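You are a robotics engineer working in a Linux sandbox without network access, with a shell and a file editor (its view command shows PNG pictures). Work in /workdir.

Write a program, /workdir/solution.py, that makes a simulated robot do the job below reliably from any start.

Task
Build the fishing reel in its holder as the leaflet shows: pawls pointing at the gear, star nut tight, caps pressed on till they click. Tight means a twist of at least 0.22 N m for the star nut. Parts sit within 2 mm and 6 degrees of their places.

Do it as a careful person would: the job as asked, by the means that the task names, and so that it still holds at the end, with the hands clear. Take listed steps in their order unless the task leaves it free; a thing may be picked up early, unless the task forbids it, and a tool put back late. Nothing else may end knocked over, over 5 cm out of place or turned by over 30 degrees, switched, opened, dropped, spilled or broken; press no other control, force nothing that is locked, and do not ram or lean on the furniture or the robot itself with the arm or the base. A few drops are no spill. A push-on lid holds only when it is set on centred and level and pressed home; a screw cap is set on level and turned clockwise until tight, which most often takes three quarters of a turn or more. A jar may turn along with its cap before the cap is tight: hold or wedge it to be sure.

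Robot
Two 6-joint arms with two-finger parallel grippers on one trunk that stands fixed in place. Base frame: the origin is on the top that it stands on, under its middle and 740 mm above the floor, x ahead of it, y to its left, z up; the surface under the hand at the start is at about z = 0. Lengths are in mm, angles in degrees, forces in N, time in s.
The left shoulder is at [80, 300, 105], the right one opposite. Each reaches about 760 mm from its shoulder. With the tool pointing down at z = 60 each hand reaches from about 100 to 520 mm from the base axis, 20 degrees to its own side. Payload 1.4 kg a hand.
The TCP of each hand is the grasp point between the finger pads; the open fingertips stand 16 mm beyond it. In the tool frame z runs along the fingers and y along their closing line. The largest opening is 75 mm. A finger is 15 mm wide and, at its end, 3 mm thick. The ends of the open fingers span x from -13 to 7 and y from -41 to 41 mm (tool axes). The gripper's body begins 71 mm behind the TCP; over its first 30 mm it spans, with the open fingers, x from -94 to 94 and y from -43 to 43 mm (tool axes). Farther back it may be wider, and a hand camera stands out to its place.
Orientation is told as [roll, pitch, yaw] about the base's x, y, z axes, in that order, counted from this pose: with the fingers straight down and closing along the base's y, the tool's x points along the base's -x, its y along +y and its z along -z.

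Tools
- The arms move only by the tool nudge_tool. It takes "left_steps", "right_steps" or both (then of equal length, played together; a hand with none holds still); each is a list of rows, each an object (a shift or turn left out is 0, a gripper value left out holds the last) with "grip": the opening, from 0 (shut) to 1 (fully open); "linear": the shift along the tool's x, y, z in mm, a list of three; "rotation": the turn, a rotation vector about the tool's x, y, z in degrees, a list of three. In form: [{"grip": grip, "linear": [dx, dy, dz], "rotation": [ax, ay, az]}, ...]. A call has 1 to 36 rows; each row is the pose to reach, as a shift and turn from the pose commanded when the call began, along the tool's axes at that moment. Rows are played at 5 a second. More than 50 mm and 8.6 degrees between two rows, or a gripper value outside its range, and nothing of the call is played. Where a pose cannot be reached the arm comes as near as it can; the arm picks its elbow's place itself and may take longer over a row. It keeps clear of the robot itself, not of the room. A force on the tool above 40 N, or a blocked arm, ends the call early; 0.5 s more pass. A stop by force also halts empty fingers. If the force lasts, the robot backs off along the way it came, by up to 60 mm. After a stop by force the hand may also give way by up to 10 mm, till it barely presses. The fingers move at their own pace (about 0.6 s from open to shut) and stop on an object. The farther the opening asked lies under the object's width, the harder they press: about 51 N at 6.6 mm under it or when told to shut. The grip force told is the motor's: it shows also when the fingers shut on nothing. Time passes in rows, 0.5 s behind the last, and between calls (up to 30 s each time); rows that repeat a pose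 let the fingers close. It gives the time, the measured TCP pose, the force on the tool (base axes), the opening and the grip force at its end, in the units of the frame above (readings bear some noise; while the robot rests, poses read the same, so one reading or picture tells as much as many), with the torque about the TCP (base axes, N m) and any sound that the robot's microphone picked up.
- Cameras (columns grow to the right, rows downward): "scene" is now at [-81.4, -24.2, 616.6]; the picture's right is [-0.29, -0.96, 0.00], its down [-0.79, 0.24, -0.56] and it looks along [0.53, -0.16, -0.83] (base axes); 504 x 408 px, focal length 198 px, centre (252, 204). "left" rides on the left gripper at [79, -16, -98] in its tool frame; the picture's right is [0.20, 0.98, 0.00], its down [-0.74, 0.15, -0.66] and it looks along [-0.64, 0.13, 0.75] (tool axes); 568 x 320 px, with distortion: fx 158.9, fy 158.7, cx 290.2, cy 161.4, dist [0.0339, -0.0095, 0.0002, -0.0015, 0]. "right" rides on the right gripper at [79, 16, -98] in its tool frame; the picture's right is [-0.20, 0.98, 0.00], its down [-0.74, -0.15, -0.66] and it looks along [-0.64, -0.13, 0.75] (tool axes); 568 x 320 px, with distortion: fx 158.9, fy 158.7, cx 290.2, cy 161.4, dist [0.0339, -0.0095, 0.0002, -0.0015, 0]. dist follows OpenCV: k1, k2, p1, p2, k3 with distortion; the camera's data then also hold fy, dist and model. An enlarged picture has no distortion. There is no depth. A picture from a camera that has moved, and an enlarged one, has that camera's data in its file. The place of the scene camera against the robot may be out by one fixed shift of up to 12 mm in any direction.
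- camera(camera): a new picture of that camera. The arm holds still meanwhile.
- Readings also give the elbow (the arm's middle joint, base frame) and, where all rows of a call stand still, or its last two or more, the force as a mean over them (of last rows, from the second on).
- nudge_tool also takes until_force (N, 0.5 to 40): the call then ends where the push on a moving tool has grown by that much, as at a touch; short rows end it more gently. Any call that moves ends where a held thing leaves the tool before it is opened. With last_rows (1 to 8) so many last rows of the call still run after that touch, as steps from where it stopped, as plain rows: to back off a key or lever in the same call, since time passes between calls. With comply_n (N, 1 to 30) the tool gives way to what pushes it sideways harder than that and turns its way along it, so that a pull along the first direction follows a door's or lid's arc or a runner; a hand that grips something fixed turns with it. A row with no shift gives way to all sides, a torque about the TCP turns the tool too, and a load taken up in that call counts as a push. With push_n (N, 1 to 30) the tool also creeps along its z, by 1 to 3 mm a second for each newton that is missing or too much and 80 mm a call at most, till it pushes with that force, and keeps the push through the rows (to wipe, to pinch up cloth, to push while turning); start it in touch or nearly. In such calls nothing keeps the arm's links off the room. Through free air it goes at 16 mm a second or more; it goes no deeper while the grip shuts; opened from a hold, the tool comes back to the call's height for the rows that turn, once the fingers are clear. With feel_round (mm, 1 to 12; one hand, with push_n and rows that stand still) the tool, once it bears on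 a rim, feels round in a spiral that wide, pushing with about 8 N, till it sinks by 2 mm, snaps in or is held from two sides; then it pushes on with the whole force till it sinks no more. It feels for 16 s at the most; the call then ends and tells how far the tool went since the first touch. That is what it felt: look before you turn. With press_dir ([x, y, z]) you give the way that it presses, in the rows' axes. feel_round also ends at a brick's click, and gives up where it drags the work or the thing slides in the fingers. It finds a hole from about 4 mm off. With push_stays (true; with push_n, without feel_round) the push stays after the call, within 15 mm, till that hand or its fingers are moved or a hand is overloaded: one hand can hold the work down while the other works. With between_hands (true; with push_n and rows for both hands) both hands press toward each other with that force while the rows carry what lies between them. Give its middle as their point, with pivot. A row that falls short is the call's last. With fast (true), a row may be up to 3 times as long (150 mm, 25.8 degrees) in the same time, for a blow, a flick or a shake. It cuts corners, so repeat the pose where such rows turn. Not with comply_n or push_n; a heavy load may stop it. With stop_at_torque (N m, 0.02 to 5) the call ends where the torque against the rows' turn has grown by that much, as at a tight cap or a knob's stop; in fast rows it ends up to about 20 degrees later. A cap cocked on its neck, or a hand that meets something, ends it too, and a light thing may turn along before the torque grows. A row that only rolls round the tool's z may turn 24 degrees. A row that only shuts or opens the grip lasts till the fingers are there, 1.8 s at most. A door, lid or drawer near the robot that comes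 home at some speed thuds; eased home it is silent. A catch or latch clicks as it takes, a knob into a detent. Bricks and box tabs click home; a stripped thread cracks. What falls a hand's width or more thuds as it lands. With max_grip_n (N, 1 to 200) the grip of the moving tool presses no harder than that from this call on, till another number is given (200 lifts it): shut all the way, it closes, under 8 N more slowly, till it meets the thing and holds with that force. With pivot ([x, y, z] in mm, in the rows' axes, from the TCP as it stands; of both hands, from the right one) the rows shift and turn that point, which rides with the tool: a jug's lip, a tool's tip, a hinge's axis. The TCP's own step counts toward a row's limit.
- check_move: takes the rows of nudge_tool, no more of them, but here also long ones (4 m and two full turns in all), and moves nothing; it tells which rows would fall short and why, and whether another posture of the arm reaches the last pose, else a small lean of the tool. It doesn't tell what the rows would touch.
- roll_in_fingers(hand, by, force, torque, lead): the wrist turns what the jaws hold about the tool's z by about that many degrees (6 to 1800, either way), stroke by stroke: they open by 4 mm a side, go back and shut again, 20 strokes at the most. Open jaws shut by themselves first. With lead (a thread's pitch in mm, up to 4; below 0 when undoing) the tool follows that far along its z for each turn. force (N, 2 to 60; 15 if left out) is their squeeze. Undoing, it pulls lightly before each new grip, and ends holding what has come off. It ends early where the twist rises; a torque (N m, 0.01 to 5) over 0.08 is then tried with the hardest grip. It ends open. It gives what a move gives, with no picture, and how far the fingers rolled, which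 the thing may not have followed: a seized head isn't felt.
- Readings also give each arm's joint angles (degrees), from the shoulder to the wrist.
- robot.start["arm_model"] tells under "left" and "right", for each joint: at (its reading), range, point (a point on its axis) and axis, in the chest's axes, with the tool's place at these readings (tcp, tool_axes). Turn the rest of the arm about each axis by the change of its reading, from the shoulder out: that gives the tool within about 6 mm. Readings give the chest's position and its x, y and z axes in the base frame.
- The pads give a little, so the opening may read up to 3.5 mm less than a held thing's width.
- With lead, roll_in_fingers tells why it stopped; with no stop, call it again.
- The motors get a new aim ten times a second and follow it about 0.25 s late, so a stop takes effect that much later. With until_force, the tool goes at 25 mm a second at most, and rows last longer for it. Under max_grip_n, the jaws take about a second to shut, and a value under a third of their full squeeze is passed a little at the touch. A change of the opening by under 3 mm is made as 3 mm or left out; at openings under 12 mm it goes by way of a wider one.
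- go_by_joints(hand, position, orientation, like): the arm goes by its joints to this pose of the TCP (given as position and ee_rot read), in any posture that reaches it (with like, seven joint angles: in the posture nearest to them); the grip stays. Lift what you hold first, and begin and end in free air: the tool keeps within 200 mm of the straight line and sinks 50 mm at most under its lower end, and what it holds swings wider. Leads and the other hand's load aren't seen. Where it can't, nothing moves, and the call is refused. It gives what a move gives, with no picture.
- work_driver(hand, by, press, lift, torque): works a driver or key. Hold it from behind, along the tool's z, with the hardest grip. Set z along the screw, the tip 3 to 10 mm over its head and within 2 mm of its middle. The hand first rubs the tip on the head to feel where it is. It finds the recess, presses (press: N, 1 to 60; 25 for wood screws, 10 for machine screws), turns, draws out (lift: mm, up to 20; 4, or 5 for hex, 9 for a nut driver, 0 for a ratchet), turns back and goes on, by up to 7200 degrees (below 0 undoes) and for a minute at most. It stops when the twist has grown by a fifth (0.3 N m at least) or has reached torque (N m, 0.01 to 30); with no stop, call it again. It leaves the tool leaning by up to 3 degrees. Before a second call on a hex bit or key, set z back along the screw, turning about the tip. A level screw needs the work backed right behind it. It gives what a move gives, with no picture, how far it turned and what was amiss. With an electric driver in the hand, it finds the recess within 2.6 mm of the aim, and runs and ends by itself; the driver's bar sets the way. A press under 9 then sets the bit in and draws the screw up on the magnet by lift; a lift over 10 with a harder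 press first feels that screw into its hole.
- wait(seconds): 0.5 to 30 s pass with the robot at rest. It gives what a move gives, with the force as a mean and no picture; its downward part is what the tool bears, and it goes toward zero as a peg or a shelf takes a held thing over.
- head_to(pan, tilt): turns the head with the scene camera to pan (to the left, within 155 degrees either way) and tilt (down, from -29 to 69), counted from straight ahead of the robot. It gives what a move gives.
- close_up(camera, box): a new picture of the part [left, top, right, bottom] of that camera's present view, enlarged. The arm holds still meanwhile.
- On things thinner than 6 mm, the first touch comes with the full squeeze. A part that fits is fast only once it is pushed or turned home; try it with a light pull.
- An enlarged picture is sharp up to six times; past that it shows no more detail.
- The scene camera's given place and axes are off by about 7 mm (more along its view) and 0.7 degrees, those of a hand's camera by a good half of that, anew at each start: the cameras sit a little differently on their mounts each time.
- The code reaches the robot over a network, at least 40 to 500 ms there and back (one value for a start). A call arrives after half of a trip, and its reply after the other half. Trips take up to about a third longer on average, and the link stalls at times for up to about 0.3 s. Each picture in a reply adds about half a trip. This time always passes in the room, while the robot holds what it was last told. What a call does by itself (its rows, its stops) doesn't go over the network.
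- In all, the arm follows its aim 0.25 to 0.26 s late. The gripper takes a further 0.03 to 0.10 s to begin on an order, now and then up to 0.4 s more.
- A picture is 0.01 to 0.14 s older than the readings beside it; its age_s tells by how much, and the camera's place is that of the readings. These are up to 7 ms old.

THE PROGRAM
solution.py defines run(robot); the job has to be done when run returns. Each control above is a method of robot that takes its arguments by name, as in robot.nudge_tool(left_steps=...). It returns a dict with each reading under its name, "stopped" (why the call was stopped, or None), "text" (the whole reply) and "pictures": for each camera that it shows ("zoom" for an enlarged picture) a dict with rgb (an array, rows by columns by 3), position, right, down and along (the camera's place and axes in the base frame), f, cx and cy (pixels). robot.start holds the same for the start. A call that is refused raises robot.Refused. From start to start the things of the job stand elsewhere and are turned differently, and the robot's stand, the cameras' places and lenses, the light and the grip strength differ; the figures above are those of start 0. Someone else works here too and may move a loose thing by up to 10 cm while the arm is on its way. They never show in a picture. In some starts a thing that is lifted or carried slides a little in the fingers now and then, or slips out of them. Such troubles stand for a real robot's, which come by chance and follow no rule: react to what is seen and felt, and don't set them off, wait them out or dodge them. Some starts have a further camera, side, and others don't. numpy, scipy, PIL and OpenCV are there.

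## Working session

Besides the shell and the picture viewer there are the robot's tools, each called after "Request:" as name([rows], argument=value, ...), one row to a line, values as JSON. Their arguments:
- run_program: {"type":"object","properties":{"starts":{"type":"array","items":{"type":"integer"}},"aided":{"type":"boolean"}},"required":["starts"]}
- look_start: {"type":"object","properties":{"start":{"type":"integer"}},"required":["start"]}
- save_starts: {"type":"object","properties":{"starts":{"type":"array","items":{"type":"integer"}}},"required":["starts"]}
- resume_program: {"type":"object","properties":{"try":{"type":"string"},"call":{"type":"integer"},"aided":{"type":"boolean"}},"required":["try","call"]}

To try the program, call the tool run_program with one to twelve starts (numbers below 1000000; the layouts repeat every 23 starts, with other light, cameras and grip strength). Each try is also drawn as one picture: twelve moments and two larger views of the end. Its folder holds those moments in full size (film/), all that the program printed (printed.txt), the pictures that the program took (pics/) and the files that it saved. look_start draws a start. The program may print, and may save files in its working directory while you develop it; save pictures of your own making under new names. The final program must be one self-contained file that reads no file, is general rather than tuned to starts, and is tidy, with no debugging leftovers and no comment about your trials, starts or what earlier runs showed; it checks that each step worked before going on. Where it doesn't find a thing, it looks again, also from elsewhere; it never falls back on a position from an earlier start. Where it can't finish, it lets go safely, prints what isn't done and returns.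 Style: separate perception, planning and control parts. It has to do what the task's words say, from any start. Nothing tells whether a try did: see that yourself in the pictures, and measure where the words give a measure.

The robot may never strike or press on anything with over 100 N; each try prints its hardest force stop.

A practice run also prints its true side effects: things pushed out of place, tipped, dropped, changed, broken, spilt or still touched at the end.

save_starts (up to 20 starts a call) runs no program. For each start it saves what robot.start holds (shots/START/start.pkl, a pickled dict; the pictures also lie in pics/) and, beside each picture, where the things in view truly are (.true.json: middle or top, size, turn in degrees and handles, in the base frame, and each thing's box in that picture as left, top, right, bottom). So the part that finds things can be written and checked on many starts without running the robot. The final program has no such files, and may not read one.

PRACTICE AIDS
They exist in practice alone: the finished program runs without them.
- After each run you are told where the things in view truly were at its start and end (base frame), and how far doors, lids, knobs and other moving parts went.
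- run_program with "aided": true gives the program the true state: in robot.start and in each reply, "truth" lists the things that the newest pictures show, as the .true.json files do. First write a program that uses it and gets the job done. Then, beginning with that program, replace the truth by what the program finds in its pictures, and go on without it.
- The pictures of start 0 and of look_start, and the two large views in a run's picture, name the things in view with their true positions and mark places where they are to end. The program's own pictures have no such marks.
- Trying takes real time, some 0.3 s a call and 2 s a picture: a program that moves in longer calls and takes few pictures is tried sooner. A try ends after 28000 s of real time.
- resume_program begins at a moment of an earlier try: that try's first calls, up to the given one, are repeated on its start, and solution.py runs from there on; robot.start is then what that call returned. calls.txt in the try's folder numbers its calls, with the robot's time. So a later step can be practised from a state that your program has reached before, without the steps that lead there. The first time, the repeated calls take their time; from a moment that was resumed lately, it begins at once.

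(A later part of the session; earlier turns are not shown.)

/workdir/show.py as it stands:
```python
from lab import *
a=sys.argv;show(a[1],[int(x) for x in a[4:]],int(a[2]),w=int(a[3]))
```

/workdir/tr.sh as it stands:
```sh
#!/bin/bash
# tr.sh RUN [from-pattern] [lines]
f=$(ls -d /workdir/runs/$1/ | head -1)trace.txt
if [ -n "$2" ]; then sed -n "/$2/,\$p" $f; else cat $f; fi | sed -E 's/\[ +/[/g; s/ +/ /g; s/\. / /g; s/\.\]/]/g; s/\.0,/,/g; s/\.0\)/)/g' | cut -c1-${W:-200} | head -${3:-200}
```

```bash
cd /workdir && cat src/30_vision.py
```

```text
# ======================================================================================================
# Perception: pictures, and fitting shapes to the edges in them
# ======================================================================================================

EDGE_BINS = 8


def hidden_share(shape, pose, eye, others):
    """The share of a thing's edges that other things hide from an eye."""
    points = pose(shape.edges(pose.inverse()(eye), 6.0)[0])
    hidden = np.zeros(len(points), bool)
    for other, place in others:
        hidden |= other.hides(place.inverse()(points), place.inverse()(eye))
    return float(hidden.mean())


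class View:
    """A picture without distortion, with its camera. The camera's pose may be told in any frame.

    The blockers are shapes with poses that stand in the way, such as the fingers.
    """

    def __init__(self, rgb, f, centre, pose, blockers=(), filled=None):
        self.rgb, self.f, self.centre, self.pose = rgb, f, np.array(centre, float), pose
        self.size = np.array(rgb.shape[1::-1])
        self.blockers = list(blockers)
        self.filled = np.ones(rgb.shape[:2], bool) if filled is None else filled
        self._tones = self._grain = self._edge_maps = None

    @staticmethod
    def stitched(pictures, pose, blockers=()):
        """One view from enlarged pictures that were taken from one place, with their exposures made alike."""
        f = float(np.median([picture["f"] for picture in pictures]))
        tiles = [(p["rgb"], f / p["f"], (0.5 - np.array([p["cx"], p["cy"]])) * f / p["f"]) for p in pictures]
        starts = np.array([start for _, _, start in tiles])
        ends = np.array([start + (np.array(rgb.shape[1::-1]) - 1) * stretch for rgb, stretch, start in tiles])
        centre = -starts.min(0)
        width, height = np.floor(ends.max(0) + centre + 1e-6).astype(int) + 1
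        whole, filled = np.zeros((height, width, 3), np.float32), np.zeros((height, width), bool)
        for (rgb, stretch, start), end in zip(tiles, ends):
            low, high = np.ceil(start + centre - 1e-6).astype(int), np.floor(end + centre + 1e-6).astype(int) + 1
            move = np.hstack([stretch * np.eye(2), (start + centre - low)[:, None]])
            tile = cv2.warpAffine(rgb, move, tuple(map(int, high - low)), flags=cv2.INTER_CUBIC,
                                  borderMode=cv2.BORDER_REPLICATE).astype(np.float32)
            area = np.s_[low[1]:high[1], low[0]:high[0]]
            shared = filled[area] & (tile.max(2) < 240) & (tile.max(2) > 25)
            if shared.sum() > 100:
                tile *= np.clip(np.median(whole[area][shared].sum(1) / tile[shared].sum(1)), 0.7, 1.4)
            whole[area] = np.where(filled[area][..., None], whole[area], tile)
            filled[area] = True
        return View(np.clip(whole + 0.5, 0, 255).astype(np.uint8), f, centre, pose, blockers, filled)

    def around(self, points, margin, finest=None):
        """The part of the view that shows some points with a margin (mm), at most so many pixels to the mm."""
        pixels, scale = self.project(points), self.scale(np.mean(points, 0))
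        low = np.clip(pixels.min(0) - margin * scale - 8, 0, self.size - 16).astype(int)
        high = np.clip(pixels.max(0) + margin * scale + 8, low + 16, self.size).astype(int)
        area = np.s_[low[1]:high[1], low[0]:high[0]]
        part = View(self.rgb[area], self.f, self.centre - low, self.pose, self.blockers, self.filled[area])
        return part.shrunk(finest / scale) if finest and finest < 0.8 * scale else part

    def shrunk(self, factor):
        rgb, filled = (cv2.resize(a, None, fx=factor, fy=factor, interpolation=cv2.INTER_AREA)
                       for a in (self.rgb, self.filled.astype(np.float32)))
        return View(rgb, self.f * factor, (self.centre + 0.5) * factor - 0.5, self.pose, self.blockers, filled > 0.99)

    def seen_from(self, pose):
        """The same picture, with another idea of where its camera was."""
        view = copy.copy(self)
        view.pose = pose
        return view

    def moved(self, by):
        """The same view, told in another frame."""
        view = copy.copy(self)
        view.pose, view.blockers = by @ self.pose, [(shape, by @ pose) for shape, pose in self.blockers]
        return view

    def sample(self, image, pixels):
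        at = np.clip(np.round(pixels), 0, self.size - 1).astype(int)
        return image[at[..., 1], at[..., 0]]

    def project(self, points):
        local = (np.asarray(points, float) - self.pose.p) @ self.pose.R
        return self.f * local[..., :2] / np.maximum(local[..., 2:], 1.0) + self.centre

    def rays(self, pixels):
        plane = (np.asarray(pixels, float) - self.centre) / self.f
        return unit(np.concatenate([plane, np.ones(plane.shape[:-1] + (1,))], -1)) @ self.pose.R.T

    def on_plane(self, pixels, z):
        rays = self.rays(pixels)
        return self.pose.p + rays * (z - self.pose.p[2]) / np.minimum(rays[..., 2:], -1e-3)

    def scale(self, point):
        """Pixels to the millimetre at a point."""
        return self.f / max(float((point - self.pose.p) @ self.pose.R[:, 2]), 1.0)

    def contains(self, pixels, margin=0):
        return np.all((pixels >= margin) & (pixels <= self.size - 1 - margin), -1) & self.sample(self.filled, pixels)

    @property
    def tones(self):
        """The picture with its dark tones spread, so that edges count alike in light and shade."""
        if self._tones is None:
            self._tones = cv2.GaussianBlur(np.sqrt(self.rgb.astype(np.float32) + 12) * 16, (0, 0), 0.7)
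        return self._tones

    @property
    def grain(self):
        if self._grain is None:
            steps = np.linalg.norm(self.tones[::3, 2::3] - self.tones[::3, :-2:3], axis=2)[self.filled[::3, 2::3]]
            self._grain = float(np.median(steps)) / 2 if steps.size else 1.0
        return self._grain

    @property
    def edge_maps(self):
        """For each edge direction, how clearly an edge of that direction runs through each pixel."""
        if self._edge_maps is None:
            smooth = cv2.GaussianBlur(self.tones, (0, 0), 0.8)
            gx, gy = (cv2.Sobel(smooth, cv2.CV_32F, dx, 1 - dx, scale=0.125) for dx in (1, 0))
            xx, xy, yy = (gx * gx).sum(2), (gx * gy).sum(2), (gy * gy).sum(2)
            strength = (xx + yy) / (xx + yy + (2.5 + self.grain) ** 2)
            across = 0.5 * np.arctan2(2 * xy, xx - yy)
            self._edge_maps = [(strength * np.cos(across - k * math.pi / EDGE_BINS) ** 8).astype(np.float32)
                               for k in range(EDGE_BINS)]
        return self._edge_maps

    def outline(self, shape, pose, spacing=5.0, others=()):
        """The edges of a shape that this view shows: points, pixels, normals in the picture, weights."""
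        scale = self.scale(pose.p + pose.axis * shape.height / 2)
        eye = pose.inverse()(self.pose.p)
        points, tangents, weights = shape.edges(eye, spacing / scale)
        placed = pose(points)
        keep = np.flatnonzero(self.contains(self.project(placed), 3))
        keep = keep[~shape.hides(points[keep], eye)]
        for other, other_pose in list(others) + self.blockers:
            back = other_pose.inverse()
            keep = keep[~other.hides(back(placed[keep]), back(self.pose.p))]
        placed = placed[keep]
        pixels = self.project(placed)
        along = (self.project(placed + 0.05 * tangents[keep] @ pose.R.T) - pixels) / (0.05 * scale)
        seen_length = np.minimum(np.linalg.norm(along, axis=1), 1.0)
        return placed, pixels, unit(along)[:, ::-1] * [1, -1], weights[keep] * seen_length

    def edge_peaks(self, pixels, normals, reach, count=4):
        """Along each normal, where the clearest edges lie and how clear they are (0 to 1)."""
        steps = np.arange(-reach - 2, reach + 2.01, 0.5)
        line = pixels[:, None] + steps[:, None] * normals[:, None]
        sideways = normals[:, None, ::-1] * [1, -1]
        profiles = [cv2.remap(self.tones, (line + k * sideways).astype(np.float32), None, cv2.INTER_LINEAR,
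                              borderMode=cv2.BORDER_REPLICATE) for k in (-2, -1, 0, 1, 2)]
        profile = np.mean(profiles, 0)
        slope = np.linalg.norm(profile[:, 4:] - profile[:, :-4], axis=2) / 2
        crosswise = np.linalg.norm(profiles[4] - profiles[0], axis=2)[:, 3:-3] / 4
        before, here, after = slope[:, :-2], slope[:, 1:-1], slope[:, 2:]
        floor = 1.5 + 0.8 * self.grain
        clear = here ** 2 / (here ** 2 + floor ** 2 + (2 * crosswise) ** 2) * here / (here + 0.5 * floor)
        clear = np.where((here > before) & (here >= after), clear, 0)
        place = steps[3:-3] + 0.25 * (before - after) / np.minimum(before - 2 * here + after, -1e-6)
        best = np.argsort(-clear, 1)[:, :count]
        clear = np.take_along_axis(clear, best, 1)
        return np.where(clear > 0, np.take_along_axis(place, best, 1), 0), clear


def camera_pose(picture):
    u, _, v = np.linalg.svd(np.array([picture["right"], picture["down"], picture["along"]], float).T)
    return Pose(picture["position"], u @ v)


def match_edges(offsets, clear, moved, width):
    """For each outline point the edge that suits it best: how far off it is, and how well it suits."""
    miss = offsets - moved[:, None]
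    suits = clear * np.exp(-0.5 * (miss / width) ** 2)
    best = suits.argmax(1)[:, None]
    return np.take_along_axis(miss, best, 1)[:, 0], np.take_along_axis(suits, best, 1)[:, 0]


def spread(shift, turn, axes=None):
    """The covariance of a pose that may be off by these shifts and turns along the given axes."""
    sizes = np.concatenate([np.broadcast_to(shift, 3), np.broadcast_to(turn, 3)]).astype(float)
    frame = np.kron(np.eye(2), np.eye(3) if axes is None else axes)
    return frame @ np.diag(sizes ** 2) @ frame.T


def sight_errors(view, shape, pose, others):
    """How far a shape's small errors may mislead a fit: most along the line of sight, and the more the less shows of it.

    Returns the point of the shape's axis that this is told about, the general covariance and that along the line.
    """
    points = view.outline(shape, pose, 12.0, others)[0]
    points = points if len(points) > 5 else pose(shape.corners)
    middle = pose((0, 0, pose.inverse()(points)[:, 2].mean()))
    ray = np.concatenate([unit(points.mean(0) - view.pose.p), np.zeros(3)])
    width = math.sqrt(2 * np.linalg.eigvalsh(np.cov(np.cross(points, ray[:3]).T))[1])
    coarseness = norm(middle - view.pose.p) / max(width, 5.0)
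    return middle, spread(0.1, 0.1 + 0.06 * coarseness), np.outer(ray, ray) * (0.2 * coarseness) ** 2


class Doubt:
    """How far a pose may be off what is expected; its turns are about the given point of its own frame."""

    def __init__(self, covariance, about=(0, 0, 0)):
        self.information, self.about = np.linalg.inv(covariance), np.array(about, float)


class Fit:
    def __init__(self, pose, score, count, information=None):
        self.pose, self.score, self.count, self.information = pose, score, count, information


def refine(views, shape, pose, expected, doubt, others=(), widths=(3.0, 1.6, 1.0), spacing=5.0):
    """Moves a pose till the shape's outline lies on the edges in the views."""
    score, total, information = 0.0, 0.0, doubt.information
    for width in widths:
        pivot = pose(doubt.about)
        rows, offsets, clear, weights = [], [], [], []
        for view in views:
            points, pixels, normals, weight = view.outline(shape, pose, spacing, others)
            if len(points) < 4:
                continue
            shift = np.stack([((view.project(points + 0.01 * e) - pixels) * normals).sum(1) / 0.01
                              for e in np.eye(3)], 1)
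            rows.append(np.hstack([shift, np.radians(np.cross(points - pivot, shift))]))
            found = view.edge_peaks(pixels, normals, math.ceil(2.5 * width + 1))
            offsets.append(found[0])
            clear.append(found[1])
            weights.append(weight)
        if not rows:
            return Fit(pose, 0.0, 0.0, doubt.information)
        rows, offsets, clear, weights = map(np.concatenate, (rows, offsets, clear, weights))
        off = np.concatenate([pivot - expected(doubt.about), rotation_vector(pose.R @ expected.R.T)])
        trust = min(1.0, 25.0 / weights.sum()) / (0.5 * width) ** 2
        step = np.zeros(6)
        for _ in range(8):
            miss, suits = match_edges(offsets, clear, rows @ step, width)
            weighted = rows.T * (weights * suits * trust)
            information = weighted @ rows + doubt.information
            step += np.linalg.solve(information, weighted @ miss - doubt.information @ (off + step))
        total = float(weights.sum())
        score = float(weights @ match_edges(offsets, clear, rows @ step, width)[1]) / total
        pose = pose.turned(rotation(step[3:]), pivot).shifted(step[:3])
    return Fit(pose, score, total, information)


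def slide_search(view, shape, poses, reach, others=(), keep=3, slack=2.0, in_plane=True):
    """Slides each pose's outline over the picture, by up to reach mm, and returns the best places."""
    scale = view.scale(poses[0].p)
    stride = max(1, int(slack))
    span = int(reach * scale / stride) + 1
    pad = span * stride
    maps = [cv2.copyMakeBorder(cv2.GaussianBlur(m, (0, 0), slack * 0.6), pad, pad, pad, pad,
                               cv2.BORDER_CONSTANT, value=0.05) for m in view.edge_maps]
    spacing = max(4.0, shape.radius * scale / 10)
    found = []
    for pose in poses:
        _, pixels, normals, weights = view.outline(shape, pose, spacing, others)
        if len(pixels) < 6:
            continue
        bins = np.round(np.arctan2(normals[:, 1], normals[:, 0]) / math.pi * EDGE_BINS).astype(int) % EDGE_BINS
        votes = np.zeros((2 * span + 1, 2 * span + 1), np.float32)
        for (u, v), k, weight in zip(np.round(pixels).astype(int), bins, weights):
            votes += np.float32(weight) * maps[k][v:v + 2 * pad + 1:stride, u:u + 2 * pad + 1:stride]
        votes /= weights.sum()
        tops = np.argwhere(votes == cv2.dilate(votes, np.ones((5, 5), np.uint8)))
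        middle = pose.p + pose.axis * shape.height / 2
        for row, column in sorted(tops, key=lambda t: -votes[t[0], t[1]])[:keep]:
            ray = view.rays(view.project(middle) + (np.array([column, row]) - span) * stride)
            normal = pose.axis if in_plane and ray @ pose.axis < -0.3 else -unit(middle - view.pose.p)
            depth = (middle - view.pose.p) @ normal / min(ray @ normal, -1e-3)
            found.append((float(votes[row, column]), pose.shifted(view.pose.p + depth * ray - middle)))
    found.sort(key=lambda item: -item[0])
    return [pose for _, pose in found[:keep]]
```

```bash
cd /workdir && cat src/40_finding.py src/42_scene.py
```

```text
# ======================================================================================================
# Perception: finding the things on the table
# ======================================================================================================

TABLE, BLUE, RED, WARM, DARK, PLAIN, UNSEEN = range(7)
TABLE_GREEN = np.array([102.0, 128.0, 96.0], np.float32)
PAINTS = {name: np.array([0, *weights, 0], np.float32) for name, weights in {
    "blue": (1, 0, 0, 0.3, 0.3), "red": (0, 1, 0.2, 0.3, 0.3), "brass": (0, 0.3, 1, 0.7, 0.7),
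    "steel": (0.2, 0, 0.7, 0.9, 1), "sealed": (1, 0, 0.7, 0.9, 1), "black": (0.2, 0, 0.2, 1, 0.8),
    "ivory": (0, 0, 1, 0.3, 0.9), "wood": (0, 0.4, 1, 0.3, 0.3), "paper": (0.2, 0.5, 0.5, 0, 1)}.items()}
ON_TABLE = Doubt(spread((30, 30, 2), (0.3, 0.3, 20)))


def sort_colours(view):
    """Tells for each pixel whether it shows the green table, and if not, roughly which colour it has."""
    smooth = cv2.GaussianBlur(view.rgb.astype(np.float32), (0, 0), 1.0) + 6
    coarse = smooth[::4, ::4]
    ground = view.on_plane(np.dstack(np.meshgrid(*(np.arange(0, n, 4) for n in view.size))), 0)
    green = (coarse[..., 1] > np.maximum(1.06 * coarse[..., 0], 1.03 * coarse[..., 2])) & (coarse[..., 1] > 35)
    green &= view.filled[::4, ::4] & (np.hypot(ground[..., 0] - 250, ground[..., 1]) < 700)
    if green.sum() > 50:
        smooth *= TABLE_GREEN / np.median(coarse[green], 0)
    red, green, blue = cv2.split(smooth)
    usual = np.log(TABLE_GREEN[[0, 2]] / TABLE_GREEN[1])
    hue = np.log(np.dstack([red, blue]) / green[..., None]) / (usual @ usual)
    along, across = hue @ usual, hue @ np.array([usual[1], -usual[0]])
    washed_out = green > 1.5 * cv2.blur(green, (41, 41))
    table = (along > np.where(washed_out, 0.9, 0.38)) & (along < 2.5) & (np.abs(across) < 0.3 + 0.15 * along)
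    tests = [~view.filled, table, (blue > 1.25 * red) & (blue > 1.05 * green),
             (red > 1.25 * green) & (red - green > 2.5 * (green - blue)) & (red > 45),
             smooth.max(2) < 58, (red > 1.3 * blue) & (red > 0.9 * green)]
    return np.select(tests, [UNSEEN, TABLE, BLUE, RED, DARK, WARM], PLAIN).astype(np.uint8)


def painted_share(view, kind, pose):
    """How well the colours fit that a view shows where a thing would be."""
    part = view.around(pose(kind.shape.corners), 50, 2.0)
    colours = sort_colours(part)[silhouette(part, kind.shape, pose) > 0]
    colours = colours[(colours != TABLE) & (colours != UNSEEN)]
    return float(PAINTS[kind.paint][colours].mean()) if len(colours) else 0.0


def silhouette(view, shape, pose, margin=0.0, gap=0.0, mask=None):
    """The pixels that a shape covers, with a margin in pixels and a gap in mm around it."""
    mask = np.zeros(view.filled.shape, np.uint8) if mask is None else mask
    for piece in shape.pieces:
        points = pose(piece)
        points = points[(points - view.pose.p) @ view.pose.axis > 10]
        if len(points) > 2:
            hull = cv2.convexHull(np.round(np.clip(view.project(points), -20000, 20000)).astype(np.int32))
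            cv2.fillConvexPoly(mask, hull, 1)
            border = margin + gap * view.f / max(norm(points.mean(0) - view.pose.p), 80.0)
            if border:
                cv2.polylines(mask, [hull], True, 1, 2 * math.ceil(border))
    return mask


def set_on_feet(view):
    """Corrects the place of a scene camera by the robot's own feet in its picture."""
    coarse, fine = (view.around(FEET.corners, 70, finest) for finest in (0.6, 1.5))
    doubt = Doubt(spread(12, 0.8), about=view.pose.p)
    tries = slide_search(coarse, FEET, [Pose()], 70, slack=1.5)
    fits = [refine([coarse], FEET, pose, Pose(), doubt, widths=(4, 2, 1.2)) for pose in tries]
    if fits:
        fit = refine([fine], FEET, max(fits, key=lambda fit: fit.score).pose, Pose(), doubt, widths=(2, 1.2))
        if fit.score > 0.4 and fit.count > 40:
            return view.seen_from(fit.pose.inverse() @ view.pose)
    return view


def best_turn(view, shape, pose, others):
    """The turn about its own axis that lays a shape's marks on the most edges."""
    def suits(turn):
        turned = pose @ Pose(R=rot_z(turn))
        _, pixels, normals, weights = view.outline(shape.marks, turned, 4.0, [(shape, turned), *others])
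        if len(pixels) < 6:
            return 0.0
        return weights @ match_edges(*view.edge_peaks(pixels, normals, 4), 0 * weights, 1.8)[1] / (weights.sum() + 10)
    return max(np.arange(-90, 90, 2.5), key=lambda turn: suits(turn) + 0.03 * (turn == 0))


def locate(view, shape, poses, reach, doubt, others=(), expected=None, finest=3.0, any_turn=False, in_plane=True):
    """The best fit of a shape near some poses: first on a coarse copy of the view, then on finer ones."""
    corners = np.concatenate([pose(shape.corners) for pose in poses[::1 + len(poses) // 6]])
    scale = min(1.6, 50 / shape.radius) * (2 if reach < 8 or not in_plane and shape.radius > 30 else 1)
    coarse, fine = (view.around(corners, reach + 4, k) for k in (scale, min(finest, 45 * finest / shape.radius)))
    keep = 12 if not in_plane else 3 if len(poses) > 1 or expected is not None else 1
    tries = slide_search(coarse, shape, poses, reach, others, keep, 1.0 if shape.radius < 30 else 2.0, in_plane)
    fits = [refine([coarse], shape, pose, expected or pose, doubt, others, (2.5, 1.5, 1.0), 3.0) for pose in tries]
    if not fits:
        return Fit(poses[0], 0.0, 0.0)
    best = max(fits, key=lambda fit: fit.score * math.sqrt(fit.count)).pose
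    turn = Pose(R=rot_z(best_turn(coarse, shape, best, others) if any_turn and shape.marks else 0))
    best, expected = best @ turn, (expected or best) @ turn
    if fine.f > 3 * coarse.f:
        best = refine([fine.shrunk(math.sqrt(coarse.f / fine.f))], shape, best, expected, doubt, others, (2.5, 1.5), 3.0).pose
    return refine([fine], shape, best, expected, doubt, others, (2.0, 1.4, 1.0), 3.0)


def place_upright(view, kind, point, reach, others=(), yaws=None):
    yaws = kind.yaws(min(20.0, 800 / kind.shape.radius)) if yaws is None else yaws
    return locate(view, kind.shape, [Pose(point, rot_z(yaw)) for yaw in yaws], reach, ON_TABLE, others, any_turn=True)


def right_way_round(view, kind, pose, others):
    """A thing's pose, or another one if the thing suits the view clearly better when it is turned."""
    kept, turned = (place_upright(view, kind, pose.p, 25, others, yaws) for yaws in ([pose.yaw], None))
    better = turned.score > kept.score + 0.04 and abs(wrap(turned.pose.yaw - pose.yaw)) > 8
    return Pose(flat(turned.pose.p), rot_z(turned.pose.yaw)) if better else pose


class Sighting:
    """Something seen in one view: for each kind that it might be, a pose and how well that suits (0 to 1)."""

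    def __init__(self, guesses):
        self.guesses = guesses
        self.kind = max(guesses, key=lambda kind: guesses[kind][0])
        self.merit, self.pose = guesses[self.kind]


class Finder:
    """Explains a view thing by thing, the large ones first."""

    def __init__(self, view):
        self.view, self.colours = view, sort_colours(view)
        self.explained = np.zeros(view.filled.shape, np.uint8)
        self.known = []
        for shape, pose in view.blockers:
            self.colours[silhouette(view, shape, pose, 0.012 * view.f) > 0] = UNSEEN

    def explain(self, shape, pose, gap=2.0):
        silhouette(self.view, shape, pose, 1.5, gap, self.explained)
        self.known.append((shape, pose))

    def from_above(self, grid):
        """The colours that points show."""
        pixels = self.view.project(grid)
        return np.where(self.view.contains(pixels) & ((grid - self.view.pose.p) @ self.view.pose.axis > 1),
                        self.view.sample(self.colours, pixels), UNSEEN)

    def paint_share(self, kind, pose):
        colours = self.colours[(silhouette(self.view, kind.shape, pose) > 0) & (self.explained == 0)]
        colours = colours[(colours != TABLE) & (colours != UNSEEN)]
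        return float(PAINTS[kind.paint][colours].mean()) if len(colours) else 0.0

    def judge(self, kind, fit):
        """How well a fit suits, by its edges, its colours and how much of it is seen."""
        top = fit.pose.raised(min(kind.shape.height, 16.0))(0.6 * kind.shape.radius * round_directions(12))
        seen = np.mean(self.from_above(top) != UNSEEN)
        return Sighting({kind: (fit.score * self.paint_share(kind, fit.pose) * min(1.0, 0.3 + seen), fit.pose)})

    def leaflet(self):
        """Looks for a leaning white board with table in front of it."""
        def rows(across):
            return np.array([(x, -97 + share * (97 + LEAFLET_TOP), 265 * share) for x in across for share in shares(4)[:, 0]])
        face, beside = rows(np.linspace(-195, 195, 7)), rows((-230, 230))
        front = np.array([(x, -112, 0) for x in np.linspace(-195, 195, 7)])
        places = np.array(list(itertools.product(range(100, 1000, 20), range(-700, 700, 20), [0])), float)
        best = (0.0, places[0], 0)
        for yaw in range(-170, 0, 5):
            near = places[np.mean(self.from_above(places[:, None] + front @ rot_z(-yaw)) == TABLE, 1) > 0.25]
            near = near[PAINTS["paper"][self.from_above(near[:, None] + face[::4] @ rot_z(-yaw))].mean(1) > 0.2]
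            on, off = (PAINTS["paper"][self.from_above(near[:, None] + points @ rot_z(-yaw))].mean(1)
                       for points in (face, beside))
            merit = on - 0.3 * off + 0.3 * np.mean(self.from_above(near[:, None] + front @ rot_z(-yaw)) == TABLE, 1)
            if len(near) and merit.max() > best[0]:
                best = (float(merit.max()), near[merit.argmax()], yaw)
        fit = place_upright(self.view, LEAFLET, best[1], 35, yaws=best[2] + np.arange(-6, 7, 2))
        return Sighting({LEAFLET: (fit.score * min(best[0], 1.0), fit.pose)})

    def large(self, kind, middle, reach):
        """Looks for a large thing by its colour and then by its outline."""
        radius = LARGE_KINDS[kind]
        steps = np.arange(-reach - 2 * radius, reach + 2 * radius, 4.0)
        grid = np.dstack(np.meshgrid(middle[0] + steps, middle[1] + steps, [min(kind.shape.height, 16.0)]))
        colours = self.from_above(grid)
        paint = np.where(self.view.sample(self.explained, self.view.project(grid)), 0, PAINTS[kind.paint][colours])
        inner, outer = (cv2.GaussianBlur(paint, (0, 0), k * radius / 4) for k in (0.45, 1.1))
        merit = (inner - 0.6 * outer) * (cv2.GaussianBlur((colours == TABLE).astype(np.float32), (0, 0), radius / 4) > 0.15)
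        tops = np.argwhere((merit == ndimage.maximum_filter(merit, int(radius / 4))) & (merit > 0.18))
        tops = sorted(tops, key=lambda top: -merit[top[0], top[1]])[:4]
        fits = [place_upright(self.view, kind, flat(grid[row, column]), 0.6 * radius, self.known) for row, column in tops]
        return max((self.judge(kind, fit) for fit in fits), key=lambda found: found.merit, default=None)

    def blobs(self):
        """Unexplained patches of a small part's size that have table around them: middle and pixels of each."""
        foreign = (self.colours != TABLE) & (self.colours != UNSEEN) & (self.explained == 0)
        foreign = cv2.morphologyEx(foreign.astype(np.uint8), cv2.MORPH_CLOSE, np.ones((3, 3), np.uint8))
        _, labels, boxes, middles = cv2.connectedComponentsWithStats(foreign)
        found = []
        for label in 1 + np.flatnonzero(boxes[1:, 4] > 12):
            left, top, width, height, area = boxes[label]
            point = self.view.on_plane(middles[label], 8)
            scale = self.view.scale(point)
            if not 30 < area / scale ** 2 < 4500 or max(width, height) > 130 * scale or norm(point) > 1100:
                continue
            circle = middles[label] + (0.6 * max(width, height) + 3 * scale) * round_directions(24)[:, :2]
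            around = self.view.sample(self.colours, circle)
            if np.mean(around == TABLE) > 0.3 and np.mean(around == UNSEEN) < 0.2:
                pixels = np.argwhere(labels[top:top + height, left:left + width] == label)[:, ::-1] + [left, top]
                found.append((middles[label], pixels))
        return sorted(found, key=lambda blob: -len(blob[1]))

    def identify(self, pixels, kinds):
        """Tries each kind on a patch."""
        guesses = {}
        for kind in kinds:
            paint = float(PAINTS[kind.paint][self.view.sample(self.colours, pixels)].mean())
            point = self.view.on_plane(pixels.mean(0), 0.75 * kind.shape.height)
            scale = self.view.scale(point)
            span = np.ptp(pixels, axis=0).max() / scale
            if paint < 0.35 or span < 0.7 * kind.shape.radius:
                continue
            others = [(shape, pose) for shape, pose in self.known if norm(pose.p - point) < shape.radius + 2 * shape.height]
            fit = place_upright(self.view, kind, flat(point), 6 + 0.3 * span, others)
            part = self.view.around(fit.pose(kind.shape.corners), 2)
            inside = pixels + part.centre - self.view.centre
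            covered = part.contains(inside) & (part.sample(silhouette(part, kind.shape, fit.pose, 1.5), inside) > 0)
            if covered.any() and fit.count > 8:
                paint = float(PAINTS[kind.paint][self.view.sample(self.colours, pixels[covered])].mean())
                guesses[kind] = (fit.score * paint * covered.mean() ** 0.5, fit.pose)
        return Sighting(guesses) if guesses else None

    def small(self, kinds, wanted=lambda point: True):
        """All small things at places that are wanted."""
        found, tried = [], set()
        for _ in range(2):
            for middle, pixels in self.blobs():
                pixels = pixels[self.view.sample(self.explained, pixels) == 0]
                mark = (len(pixels), *np.round(middle))
                if mark not in tried and len(pixels) > 12 and wanted(self.view.on_plane(middle, 8)):
                    tried.add(mark)
                    sighting = self.identify(pixels, kinds)
                    if sighting and sighting.merit > 0.3:
                        found.append(sighting)
                        self.explain(sighting.kind.shape, sighting.pose)
        return found

# ======================================================================================================
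# Perception: what is known of the table
# ======================================================================================================

LOOSE, HELD, FITTED, STANDING = "loose", "held", "fitted", "standing"
CELL = 10.0
CELLS = np.dstack(np.meshgrid(np.arange(-400, 1150, CELL), np.arange(-1150, 1150, CELL), [0.0]))
CLUTTER_HEIGHT = 115.0
SURE = 0.4


class Thing:
    """A thing with its pose, how far off that may be, whether it may have been turned, and how well each kind suits it."""

    def __init__(self, kind, pose, merits=None, unsure=5.0):
        self.kind, self.pose, self.merits, self.unsure = kind, pose, merits or {kind: 1.0}, unsure
        self.turned = True
        self.state = STANDING if kind in (LEAFLET, HOLDER, REST) else LOOSE

    @property
    def merit(self):
        return self.merits[self.kind]

    @property
    def placed(self):
        return self.kind.shape, self.pose

    @property
    def middle(self):
        return self.pose.p + self.pose.axis * min(self.kind.shape.height / 2, 20.0)


class Scene:
    """The things on the table, the cells where bare table was seen, and those that show something unknown."""

    def __init__(self):
        self.things = []
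        self.bare = np.zeros(CELLS.shape[:2], bool)
        self.foreign = np.zeros(CELLS.shape[:2], bool)
        self.searched = np.zeros(CELLS.shape[:2], bool)
        self.on_table = np.zeros(CELLS.shape[:2], bool)
        self.clutter = np.zeros((0, 3))

    def all_of(self, kind, state=None):
        found = [thing for thing in self.things if thing.kind is kind and state in (None, thing.state)]
        return sorted(found, key=lambda thing: -thing.merit)

    def one(self, kind, state=None):
        return next(iter(self.all_of(kind, state)), None)

    def loose(self, kind):
        return [thing for thing in self.all_of(kind) if thing.state in (LOOSE, STANDING)]

    def might_be(self, kind):
        """The small loose things that may have been taken for something else than a kind, the likeliest first."""
        found = [thing for thing in self.things if thing.state == LOOSE and thing.kind in SMALL_KINDS
                 and thing.merits.get(kind, 0.0) > (0.5 * thing.merit if thing.merit > 0.5 else 0.0)]
        return sorted(found, key=lambda thing: thing.merit - thing.merits[kind])

    def near(self, point, reach, but=()):
        return [thing for thing in self.things if thing.state != HELD and thing not in but
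                and norm(flat(thing.pose.p - point)) < reach + thing.kind.shape.radius]

    def take_in(self, sighting, unsure, trusted):
        """Notes a sighting. A trusted one replaces what was thought to be there; else the better one stays."""
        kind, place = sighting.kind, sighting.pose.p
        thing = Thing(kind, Pose(flat(place), rot_z(sighting.pose.yaw)),
                      {other: merit for other, (merit, _) in sighting.guesses.items()}, unsure)
        rivals = [other for other in self.things if other.state in (LOOSE, STANDING) and (
            other.kind is kind and kind in (LEAFLET, *LARGE_KINDS) or other.kind not in (LEAFLET, HOLDER)
            and norm(flat(other.pose.p - place)) < 0.7 * (other.kind.shape.radius + kind.shape.radius) + unsure
            and (other.kind in LARGE_KINDS) == (kind in LARGE_KINDS))]
        if trusted:
            thing.merits[kind] = max([thing.merit] + [other.merit for other in rivals if other.kind is kind])
        found = [thing]
        if kind is REST_WITH_WASHER:
            found = [Thing(part, thing.pose.raised(z), {part: thing.merit}, unsure) for part, z in ((REST, 0), (WASHER, REST_TOP))]
        if trusted or all(other.merit < thing.merit for other in rivals):
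            self.things = [other for other in self.things if other not in rivals] + found
        return found[-1]

    def drop_absent(self, finder, but=()):
        """Forgets loose things whose place a view shows as bare table."""
        for thing in [thing for thing in self.things if thing.state == LOOSE and thing not in but]:
            ring = thing.pose.raised(min(thing.kind.shape.height, 16.0))(0.7 * thing.kind.shape.radius * round_directions(12))
            points = np.concatenate([ring, thing.pose(thing.kind.shape.corners[::7])])
            if np.mean(finder.from_above(points) == TABLE) > 0.95:
                self.things.remove(thing)

    def survey(self, view):
        """Takes in a view of the scene camera."""
        finder = Finder(set_on_feet(view))
        finder.explain(FEET, Pose(), 4)
        self.drop_absent(finder)
        for kind in (LEAFLET, *LARGE_KINDS):
            known = self.one(kind)
            if not known or known.state == LOOSE or known.state == STANDING and known.merit < 0.6:
                sighting = finder.leaflet() if kind is LEAFLET else finder.large(kind, (300, 0), 750)
                if sighting and sighting.merit > 0.25:
                    self.take_in(sighting, 4.0, False)
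            if self.one(kind):
                finder.explain(*self.one(kind).placed, 6)
        for thing in self.things:
            if thing.state == FITTED or thing.kind is REST and not self.loose(WASHER):
                finder.explain(*thing.placed, 6)
        for sighting in finder.small(SMALL_KINDS, within_reach):
            self.take_in(sighting, 4.0, False)
        colours = finder.from_above(CELLS)
        self.bare |= colours == TABLE
        self.searched |= ndimage.binary_erosion(colours == TABLE, np.ones((3, 3)))
        self.foreign |= (colours != UNSEEN) & (finder.view.sample(finder.explained, finder.view.project(CELLS)) == 0)
        self.map_clutter()

    def least_searched(self):
        """The place with the most table around it where a part may have been missed, or None."""
        open_cells = self.on_table & ~self.searched & within_reach(CELLS)
        for shape, pose in [(FEET, Pose())] + [thing.placed for thing in self.things if thing.state != HELD]:
            open_cells &= (shape.distances(pose.inverse()(CELLS.reshape(-1, 3))) > 25).reshape(open_cells.shape)
        weights = np.where(self.unknown, 0.05, 1.0) * open_cells
        density = cv2.GaussianBlur(weights, (0, 0), 60 / CELL) * open_cells
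        return CELLS.reshape(-1, 3)[density.argmax()] if density.max() > 0.002 else None

    def map_clutter(self):
        """Unknown things on the table count as boxes that stand on the cells where it was never seen."""
        labels, _ = ndimage.label(ndimage.binary_opening(self.bare, iterations=2))
        table = np.zeros(self.bare.shape, np.uint8)
        main = labels == 1 + np.argmax(np.bincount(labels.ravel(), minlength=2)[1:])
        if main.any():
            cv2.fillConvexPoly(table, cv2.convexHull(np.argwhere(main)[:, ::-1].astype(np.int32)), 1)
        self.on_table = ndimage.binary_erosion(table, iterations=2)
        unknown = self.foreign & ~self.bare & self.on_table
        for shape, pose in [(FEET, Pose())] + [thing.placed for thing in self.things if thing.state != HELD]:
            unknown &= (shape.distances(pose.inverse()(CELLS.reshape(-1, 3))) > 25).reshape(unknown.shape)
        self.unknown = unknown = ndimage.binary_opening(unknown, np.ones((4, 4)))
        self.things = [thing for thing in self.things if thing.merit > 0.5 or thing.state != LOOSE or thing.kind in LARGE_KINDS
                       or ndimage.binary_erosion(~unknown & self.on_table, iterations=1)[cell_of(thing.pose.p)]]
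        rim = CELLS[ndimage.binary_dilation(unknown) & ~ndimage.binary_erosion(unknown)]
        self.clutter = np.concatenate([CELLS[unknown] + CLUTTER_HEIGHT * UP]
                                      + [rim + z * UP for z in np.linspace(5, CLUTTER_HEIGHT, 8)])


def cell_of(points):
    index = np.round((np.asarray(points)[..., :2] - CELLS[0, 0, :2]) / CELL).astype(int)
    index = np.clip(index, 0, np.array(CELLS.shape[1::-1]) - 1)
    return index[..., 1], index[..., 0]


def within_reach(point):
    x, y = point[..., 0], point[..., 1]
    return (np.hypot(x - 60, np.abs(y) - 300) < 880) & (x > 0.6 * np.abs(y) - 400)
```

```bash
cd /workdir && W=230 ./tr.sh 030_start13 "==== FIT 9" 60 | grep -v "follow\|TRUTH" | head -14; echo; W=230 ./tr.sh 030_start16 "==== FIT 13" 900 | grep -B5 -A1 "TEXT" | grep -v "follow\|TRUTH\|STOPPED\|PRINT" | head -32
```

```text
 814.3 ==== FIT 9 sleeve call 489 cpu 96
 814.3 plan sleeve None
 814.3 travel left [[261, 210, 138], [35, -172, 116]]
 824.1 round #234 ['sleeve 0.77 [-3.9 -228.1]'] err [0.4 0 0.1 2.2 -1.4 3 2.8 3.5 -1.5]
 824.1 plan sleeve None
 824.1 DRAG sleeve r 531 ('lean', 52, 'q', array([-91, 30, 112, -16, -3, -89]), 'style', (13.000000000000002, 90), 'len', 45)
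 824.1 travel left [[38, -171, 135], [-4, -229, 134], [-4, -229, 44]]
 833.4 TEXT left hand out of reach, approached as far as the arm can: row 26 (row 26: the arm would meet the robot's body; short by 12.0 mm and 0.0 degrees)
 833.4 PRINT Once more: the arm was stopped on its way
 833.4 plan sleeve None
 833.4 travel left [[64, -117, 156]]
 842.0 round #236 ['sleeve 0.77 [-2.4 -227.1]'] err [0.4 0 0.1 1.6 -1.7 3.1 1.8 3.3 -0.7]
 842.0 plan sleeve None
 842.0 DRAG sleeve r 95 None

1756.2 round #423 ['handle 0.63 [62 59.4]'] err [0.9 0.8 -0.9 1.5 -0.3 -3.7 -2.8 2.3 -1.1]
1756.2 plan handle ('left', 3.3, 3)
1756.2 PICK left handle [62 59.4 0 ] r 240 way 44 lean 3 spare 6.00
1756.2 travel left [[61, 59, 51]]
1759.7 TEXT left hand out of reach, approached as far as the arm can: row 3 (row 3: the arm would meet the robot's body; short by 9.0 mm and 1.0 degrees)
--
1767.0 round #425 ['handle 0.63 [59.4 59.8]'] err [1 0.7 -0.9 1.5 0.1 -3.7 -1.5 1.5 -3.3]
1767.0 plan handle ('left', 4.5, 3)
1767.0 PICK left handle [59.4 59.8 0 ] r 240 way 30 lean 3 spare 6.00
1767.0 travel left [[59, 60, 51]]
1773.3 TEXT left hand out of reach, approached as far as the arm can: row 16 (row 16: the arm would meet the robot's body; short by 6.0 mm and 6.0 degrees)
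--
1898.1 slide [-1.4 0.5 -6 ] miss [1.3 -0.7 4.8] 0.60 F [1.5 -0.4 11.5] load z 84.92 push 4.49
1900.0 TEXT heard: snap
1900.0 slide [-1.2 0.7 -6 ] miss [0.9 -0.5 5 ] 0.60 F [-0.4 -0.5 13.1] load z 83.93 push 8.27
--
1974.8 slide [-0.5 -0.1 -6 ] miss [0.7 0.3 5.3] 0.40 F [-1.5 -0.3 12.3] load z 84.50 push 8.30
1976.7 TEXT heard: snap
1976.7 slide [-0.6 -0.2 -6 ] miss [-0.2 0.1 4.3] 0.50 F [-1.1 0.1 16.8] load z 82.80 push 12.58
```

```bash
cd /workdir && W=150 ./tr.sh 030_start14 "==== FIT 8" 900 | awk '$1<745 || ($1>1009 && $1<1150)' | grep "DRAG\|PRINT\|PICK\|TRUTH pres\|SET_\|follow.*pressure" | cut -c1-125 | head -70
```

```text
 667.2 follow #260 pressure plate ok 0.65 187 tool [-0.3 0.4 -0.2] [0 0.1 0.1] thing [1.6 -3 ] -0.00
 667.2 DRAG pressure plate r 744 ('lean', 66, 'q', array([-2, 78, 30, 5, 2, 63]), 'style', (3, 66), 'len', 45)
 671.4 follow #262 pressure plate ok 0.69 295 tool [-0.3 -0.1 -1.5] [0 0.2 -0 ] thing [-0.1 0.2] -0.00
 673.9 follow #263 pressure plate ok 0.70 294 tool [0.2 -0 -0 ] [0 0 -0] thing [-0.6 0.1] 0.00
 676.4 TRUTH pressure plate (804, -274, 4) 171.00
 677.8 TRUTH pressure plate (762, -276, 4) 171.00
 680.5 TRUTH pressure plate (759, -276, 4) 171.00
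 682.1 follow #264 pressure plate ok 0.67 232 tool [0.3 -0 -0.1] [-0 -0 -0] thing [-14.3 -1.9] 0.00
 682.1 DRAG pressure plate r 702 ('lean', 54, 'q', array([-2, 72, 35, 17, 2, 86]), 'style', (20.15, 90), 'len', 45)
 684.7 follow #265 pressure plate ok 0.74 404 tool [1.5 -1.3 1.1] [0 -0.2 -0.2] thing [-1.7 1.7] 0.00
 687.2 follow #266 pressure plate ok 0.71 404 tool [-0.1 -0.5 -0.2] [0.1 0.1 -0.1] thing [0.2 1.1] -0.00
 689.2 TRUTH pressure plate (762, -276, 9) 170.00 tilt 19
 690.6 TRUTH pressure plate (718, -275, 4) 171.00
 693.6 TRUTH pressure plate (715, -275, 4) 171.00
 695.1 follow #267 pressure plate ok 0.73 340 tool [0.1 0 0 ] [0.1 0.1 -0 ] thing [-16.6 -0.5] -0.30
 695.1 DRAG pressure plate r 657 ('lean', 40, 'q', array([-1, 70, 30, 39, 1, 85]), 'style', (20.15, 90), 'len', 37)
 697.6 follow #268 pressure plate ok 0.68 400 tool [1.8 -1.3 1.2] [-0 -0.2 -0.1] thing [-1.6 1.6] 0.00
 700.1 follow #269 pressure plate ok 0.68 401 tool [-0.6 0 -0.5] [0.1 0.2 -0 ] thing [0.7 -0.1] -0.00
 701.2 TRUTH pressure plate (715, -274, 4) 171.00
 702.6 TRUTH pressure plate (678, -273, 4) 170.00
 705.2 TRUTH pressure plate (675, -273, 4) 169.00
 706.8 follow #270 pressure plate ok 0.65 348 tool [0.2 0 0.1] [0.1 0 -0 ] thing [-16.3 -0.3] -0.30
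 706.8 TRUTH pressure plate (673, -274, 4) 170.00
 711.8 follow #271 pressure plate ok 0.63 178 tool [0.4 -0.9 0.7] [-0.2 -0.1 -0.1] thing [-0.3 1 ] -0.00
 711.8 DRAG pressure plate r 617 None
 711.8 DRAG pressure plate r 617 None
 711.8 DRAG blocker of pressure plate None
 739.4 follow #274 pressure plate ok 0.66 178 tool [0.1 -0.1 0.2] [-0 0 0] thing [-0.5 0.2] -0.00
 739.4 DRAG pressure plate r 617 None
 739.4 DRAG pressure plate r 617 None
 739.4 DRAG blocker of pressure plate None
 739.4 PRINT Once more: the pressure plate can't be brought to its place
1034.6 follow #307 pressure plate ok 0.65 174 tool [0.1 0.1 0.2] [-0 -0 0] thing [-1.3 -0.6] -0.00
1034.6 DRAG pressure plate r 615 None
1034.6 DRAG pressure plate r 615 None
1034.6 DRAG blocker of pressure plate None
1060.9 follow #310 pressure plate ok 0.64 177 tool [-0.1 0.2 -0 ] [0 0 0] thing [1.1 -1.7] 0.00
1060.9 PICK right pressure plate [676.2 -278.5 0 ] r 616 way -47 lean 47 spare 3.50
1065.6 follow #313 pressure plate ok 0.79 244 tool [0.1 0 -0.2] [0 -0 0] thing [-0.5 -0.1] -0.00
1068.6 follow #314 pressure plate FAIL 0.00 0 tool [0 0 0] [0 0 0] thing [0 0] 0.00
1068.6 follow #315 pressure plate FAIL ASTRAY 0.00 0 tool [0 0 0] [0 0 0] thing [0 0] 0.00
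1068.6 follow #316 pressure plate FAIL 0.00 0 tool [0 0 0] [0 0 0] thing [0 0] 0.00
1068.6 PRINT Once more: the pressure plate isn't where it was
1071.9 follow #317 pressure plate ok 0.66 173 tool [-0.1 -0.1 0.3] [-0 0 0] thing [0.2 0.2] -0.00
1071.9 PICK right pressure plate [676 -278.4 0 ] r 616 way -47 lean 47 spare 3.50
1076.3 follow #320 pressure plate ok 0.74 202 tool [-0 0 -0.5] [0 0 0] thing [0.2 0 ] -0.00
1079.3 follow #321 pressure plate FAIL 0.00 0 tool [0 0 0] [0 0 0] thing [0 0] 0.00
1079.3 follow #322 pressure plate FAIL ASTRAY 0.00 0 tool [0 0 0] [0 0 0] thing [0 0] 0.00
1079.3 follow #323 pressure plate FAIL 0.00 0 tool [0 0 0] [0 0 0] thing [0 0] 0.00
1079.3 PRINT Once more: the pressure plate isn't where it was
1083.5 follow #324 pressure plate ok 0.65 175 tool [0 0.2 0.6] [0 -0 0] thing [0.1 -0.2] -0.00
1083.5 PICK right pressure plate [676.2 -278.5 0 ] r 616 way -47 lean 47 spare 3.50
1088.0 follow #327 pressure plate ok 0.77 232 tool [0 0 -0.2] [0 -0 0] thing [-0.1 0 ] -0.00
1089.1 follow #328 pressure plate FAIL 0.00 0 tool [0 0 0] [0 0 0] thing [0 0] 0.00
1089.1 follow #329 pressure plate FAIL ASTRAY 0.00 0 tool [0 0 0] [0 0 0] thing [0 0] 0.00
1089.1 follow #330 pressure plate FAIL 0.00 0 tool [0 0 0] [0 0 0] thing [0 0] 0.00
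1089.1 PRINT Once more: the pressure plate isn't where it was
1093.5 follow #331 pressure plate ok 0.66 178 tool [-0.2 0 0.3] [-0 0 0] thing [0.3 -0 ] 0.00
1093.5 PICK right pressure plate [676.4 -278.5 0 ] r 616 way -47 lean 47 spare 3.50
1097.9 follow #334 pressure plate ok 0.74 209 tool [0.1 -0.1 0.1] [0 -0 -0] thing [-0.3 0.3] 0.00
1099.0 follow #335 pressure plate FAIL 0.00 0 tool [0 0 0] [0 0 0] thing [0 0] 0.00
1099.0 follow #336 pressure plate FAIL ASTRAY 0.00 0 tool [0 0 0] [0 0 0] thing [0 0] 0.00
1099.0 follow #337 pressure plate FAIL 0.00 0 tool [0 0 0] [0 0 0] thing [0 0] 0.00
1099.0 PRINT Once more: the pressure plate isn't where it was
1103.3 follow #338 pressure plate ok 0.66 173 tool [-0.2 -0.1 0.2] [-0 0 0] thing [0.2 0.1] 0.00
1103.3 PICK right pressure plate [676.3 -278.1 0 ] r 616 way -47 lean 47 spare 3.50
1107.8 follow #341 pressure plate ok 0.76 193 tool [0.2 0.1 -0 ] [0 -0 -0] thing [-0.5 -0.2] -0.00
1111.0 follow #342 pressure plate FAIL 0.00 0 tool [0 0 0] [0 0 0] thing [0 0] 0.00
1111.0 follow #343 pressure plate FAIL ASTRAY 0.00 0 tool [0 0 0] [0 0 0] thing [0 0] 0.00
1111.0 follow #344 pressure plate FAIL 0.00 0 tool [0 0 0] [0 0 0] thing [0 0] 0.00
```

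```bash
cd /workdir && python3 show.py 030_start14 3 520 310 313 314 && cp v/a.png v/a1.png && python3 show.py 030_start10 3 520 519 523 542 && python3 -c "
import cv2,numpy as np
a,b=cv2.imread('v/a1.png'),cv2.imread('v/a.png');cv2.imwrite('v/a.png',np.vstack([a,b]))"; W=200 ./tr.sh 030_start14 "==== FIT 8" 900 | awk '$1>1108 && $1<1140' | grep -v "follow" | cut -c1-150 | head -20; grep -n "TEXT left hand out" runs/030_start16/trace.txt | cut -c1-200
```

```text
1108.9 slide [-1.2 -2 0.6] miss [0.4 -0.9 -2.8] 0.30 F [0.5 1.2 -0.4] tip z 15.22
1110.0 slide [-0.5 0.9 2.7] miss [0.6 -0.6 0.8] 0.40 F [-1.2 0.1 -0.7] tip z 18.71
1111.0 slide [-0.7 0.5 -6.7] miss [-0.2 0.5 -1.2] 0.20 F [-0.1 -0.6 0.4] tip z 10.77
1111.0 PRINT Once more: the pressure plate isn't where it was
1111.0 plan pressure plate None
1111.0 travel right [[661, -272, 67], [640, -279, 79]]
1115.4 round #347 ['pressure plate 0.72 [676.1 -278.4]', 'washer rest 0.61 [656.3 -234.5]'] err [-0.5 0.1 -0.7 0.9 1 1.3 1.3 -2.7 -0.9]
1115.4 plan pressure plate None
1115.4 PICK right pressure plate [676.1 -278.4 0 ] r 616 way -47 lean 47 spare 3.50
1115.4 travel right [[669, -272, 33]]
1121.0 slide [1.6 0.5 -5.7] miss [-0.1 -0.3 1.5] 0.20 F [3.5 0.8 -0.6] tip z 13.46
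1122.5 slide [0.5 -0 -8.7] miss [-0.4 0.3 0.6] 0.00 F [4.4 0.1 0 ] tip z 4.57
1123.9 slide [0.4 -0.3 -7.1] miss [0.2 -0.5 3.8] 0.30 F [2 0.3 1.4] tip z 1.27
1123.9 felt 1.25
1124.8 TRUTH pressure plate (673, -273, 4) 170.00
1126.2 closed 32.10 50.80
1126.2 TRUTH pressure plate (673, -273, 14) 171.00 tilt 1
1127.5 slide [0 0 12] miss [-0.2 -0.2 -1.9] 0.20 F [-4.4 -1.4 -0.4] load z 10.06
1127.5 TRUTH pressure plate (674, -273, 14) 171.00 tilt 1
1127.5 held #350 pressure plate 0.77 gap 31.40 d [2 0.3 -0.1] [1.6 0 -0.7] wide 0.76
925:1119.8   TEXT left hand out of reach, approached as far as the arm can: row 1 (row 1: the arm would meet the robot's body; short by 5.0 mm and 0.0 degrees)
927:1122.2   TEXT left hand out of reach, approached as far as the arm can: row 2 (row 2: the arm would meet the robot's body; short by 5.0 mm and 0.0 degrees)
930:1124.7   TEXT left hand out of reach, approached as far as the arm can: row 2 (row 2: the arm would meet the robot's body; short by 6.0 mm and 1.0 degrees)
932:1127.0   TEXT left hand out of reach, approached as far as the arm can: row 1 (row 1: the arm would meet the robot's body; short by 8.0 mm and 1.0 degrees)
1275:1592.3   TEXT left hand out of reach, approached as far as the arm can: row 10 (row 10: the arm would meet the robot's body; short by 6.0 mm and 5.0 degrees)
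1284:1601.9   TEXT left hand out of reach, approached as far as the arm can: row 14 (row 14: the arm would meet the robot's body; short by 2.0 mm and 3.0 degrees)
1293:1612.4   TEXT left hand out of reach, approached as far as the arm can: row 14 (row 14: the arm would meet the robot's body; short by 6.0 mm and 7.0 degrees)
1449:1759.7   TEXT left hand out of reach, approached as far as the arm can: row 3 (row 3: the arm would meet the robot's body; short by 9.0 mm and 1.0 degrees)
1458:1773.3   TEXT left hand out of reach, approached as far as the arm can: row 16 (row 16: the arm would meet the robot's body; short by 6.0 mm and 6.0 degrees)
```

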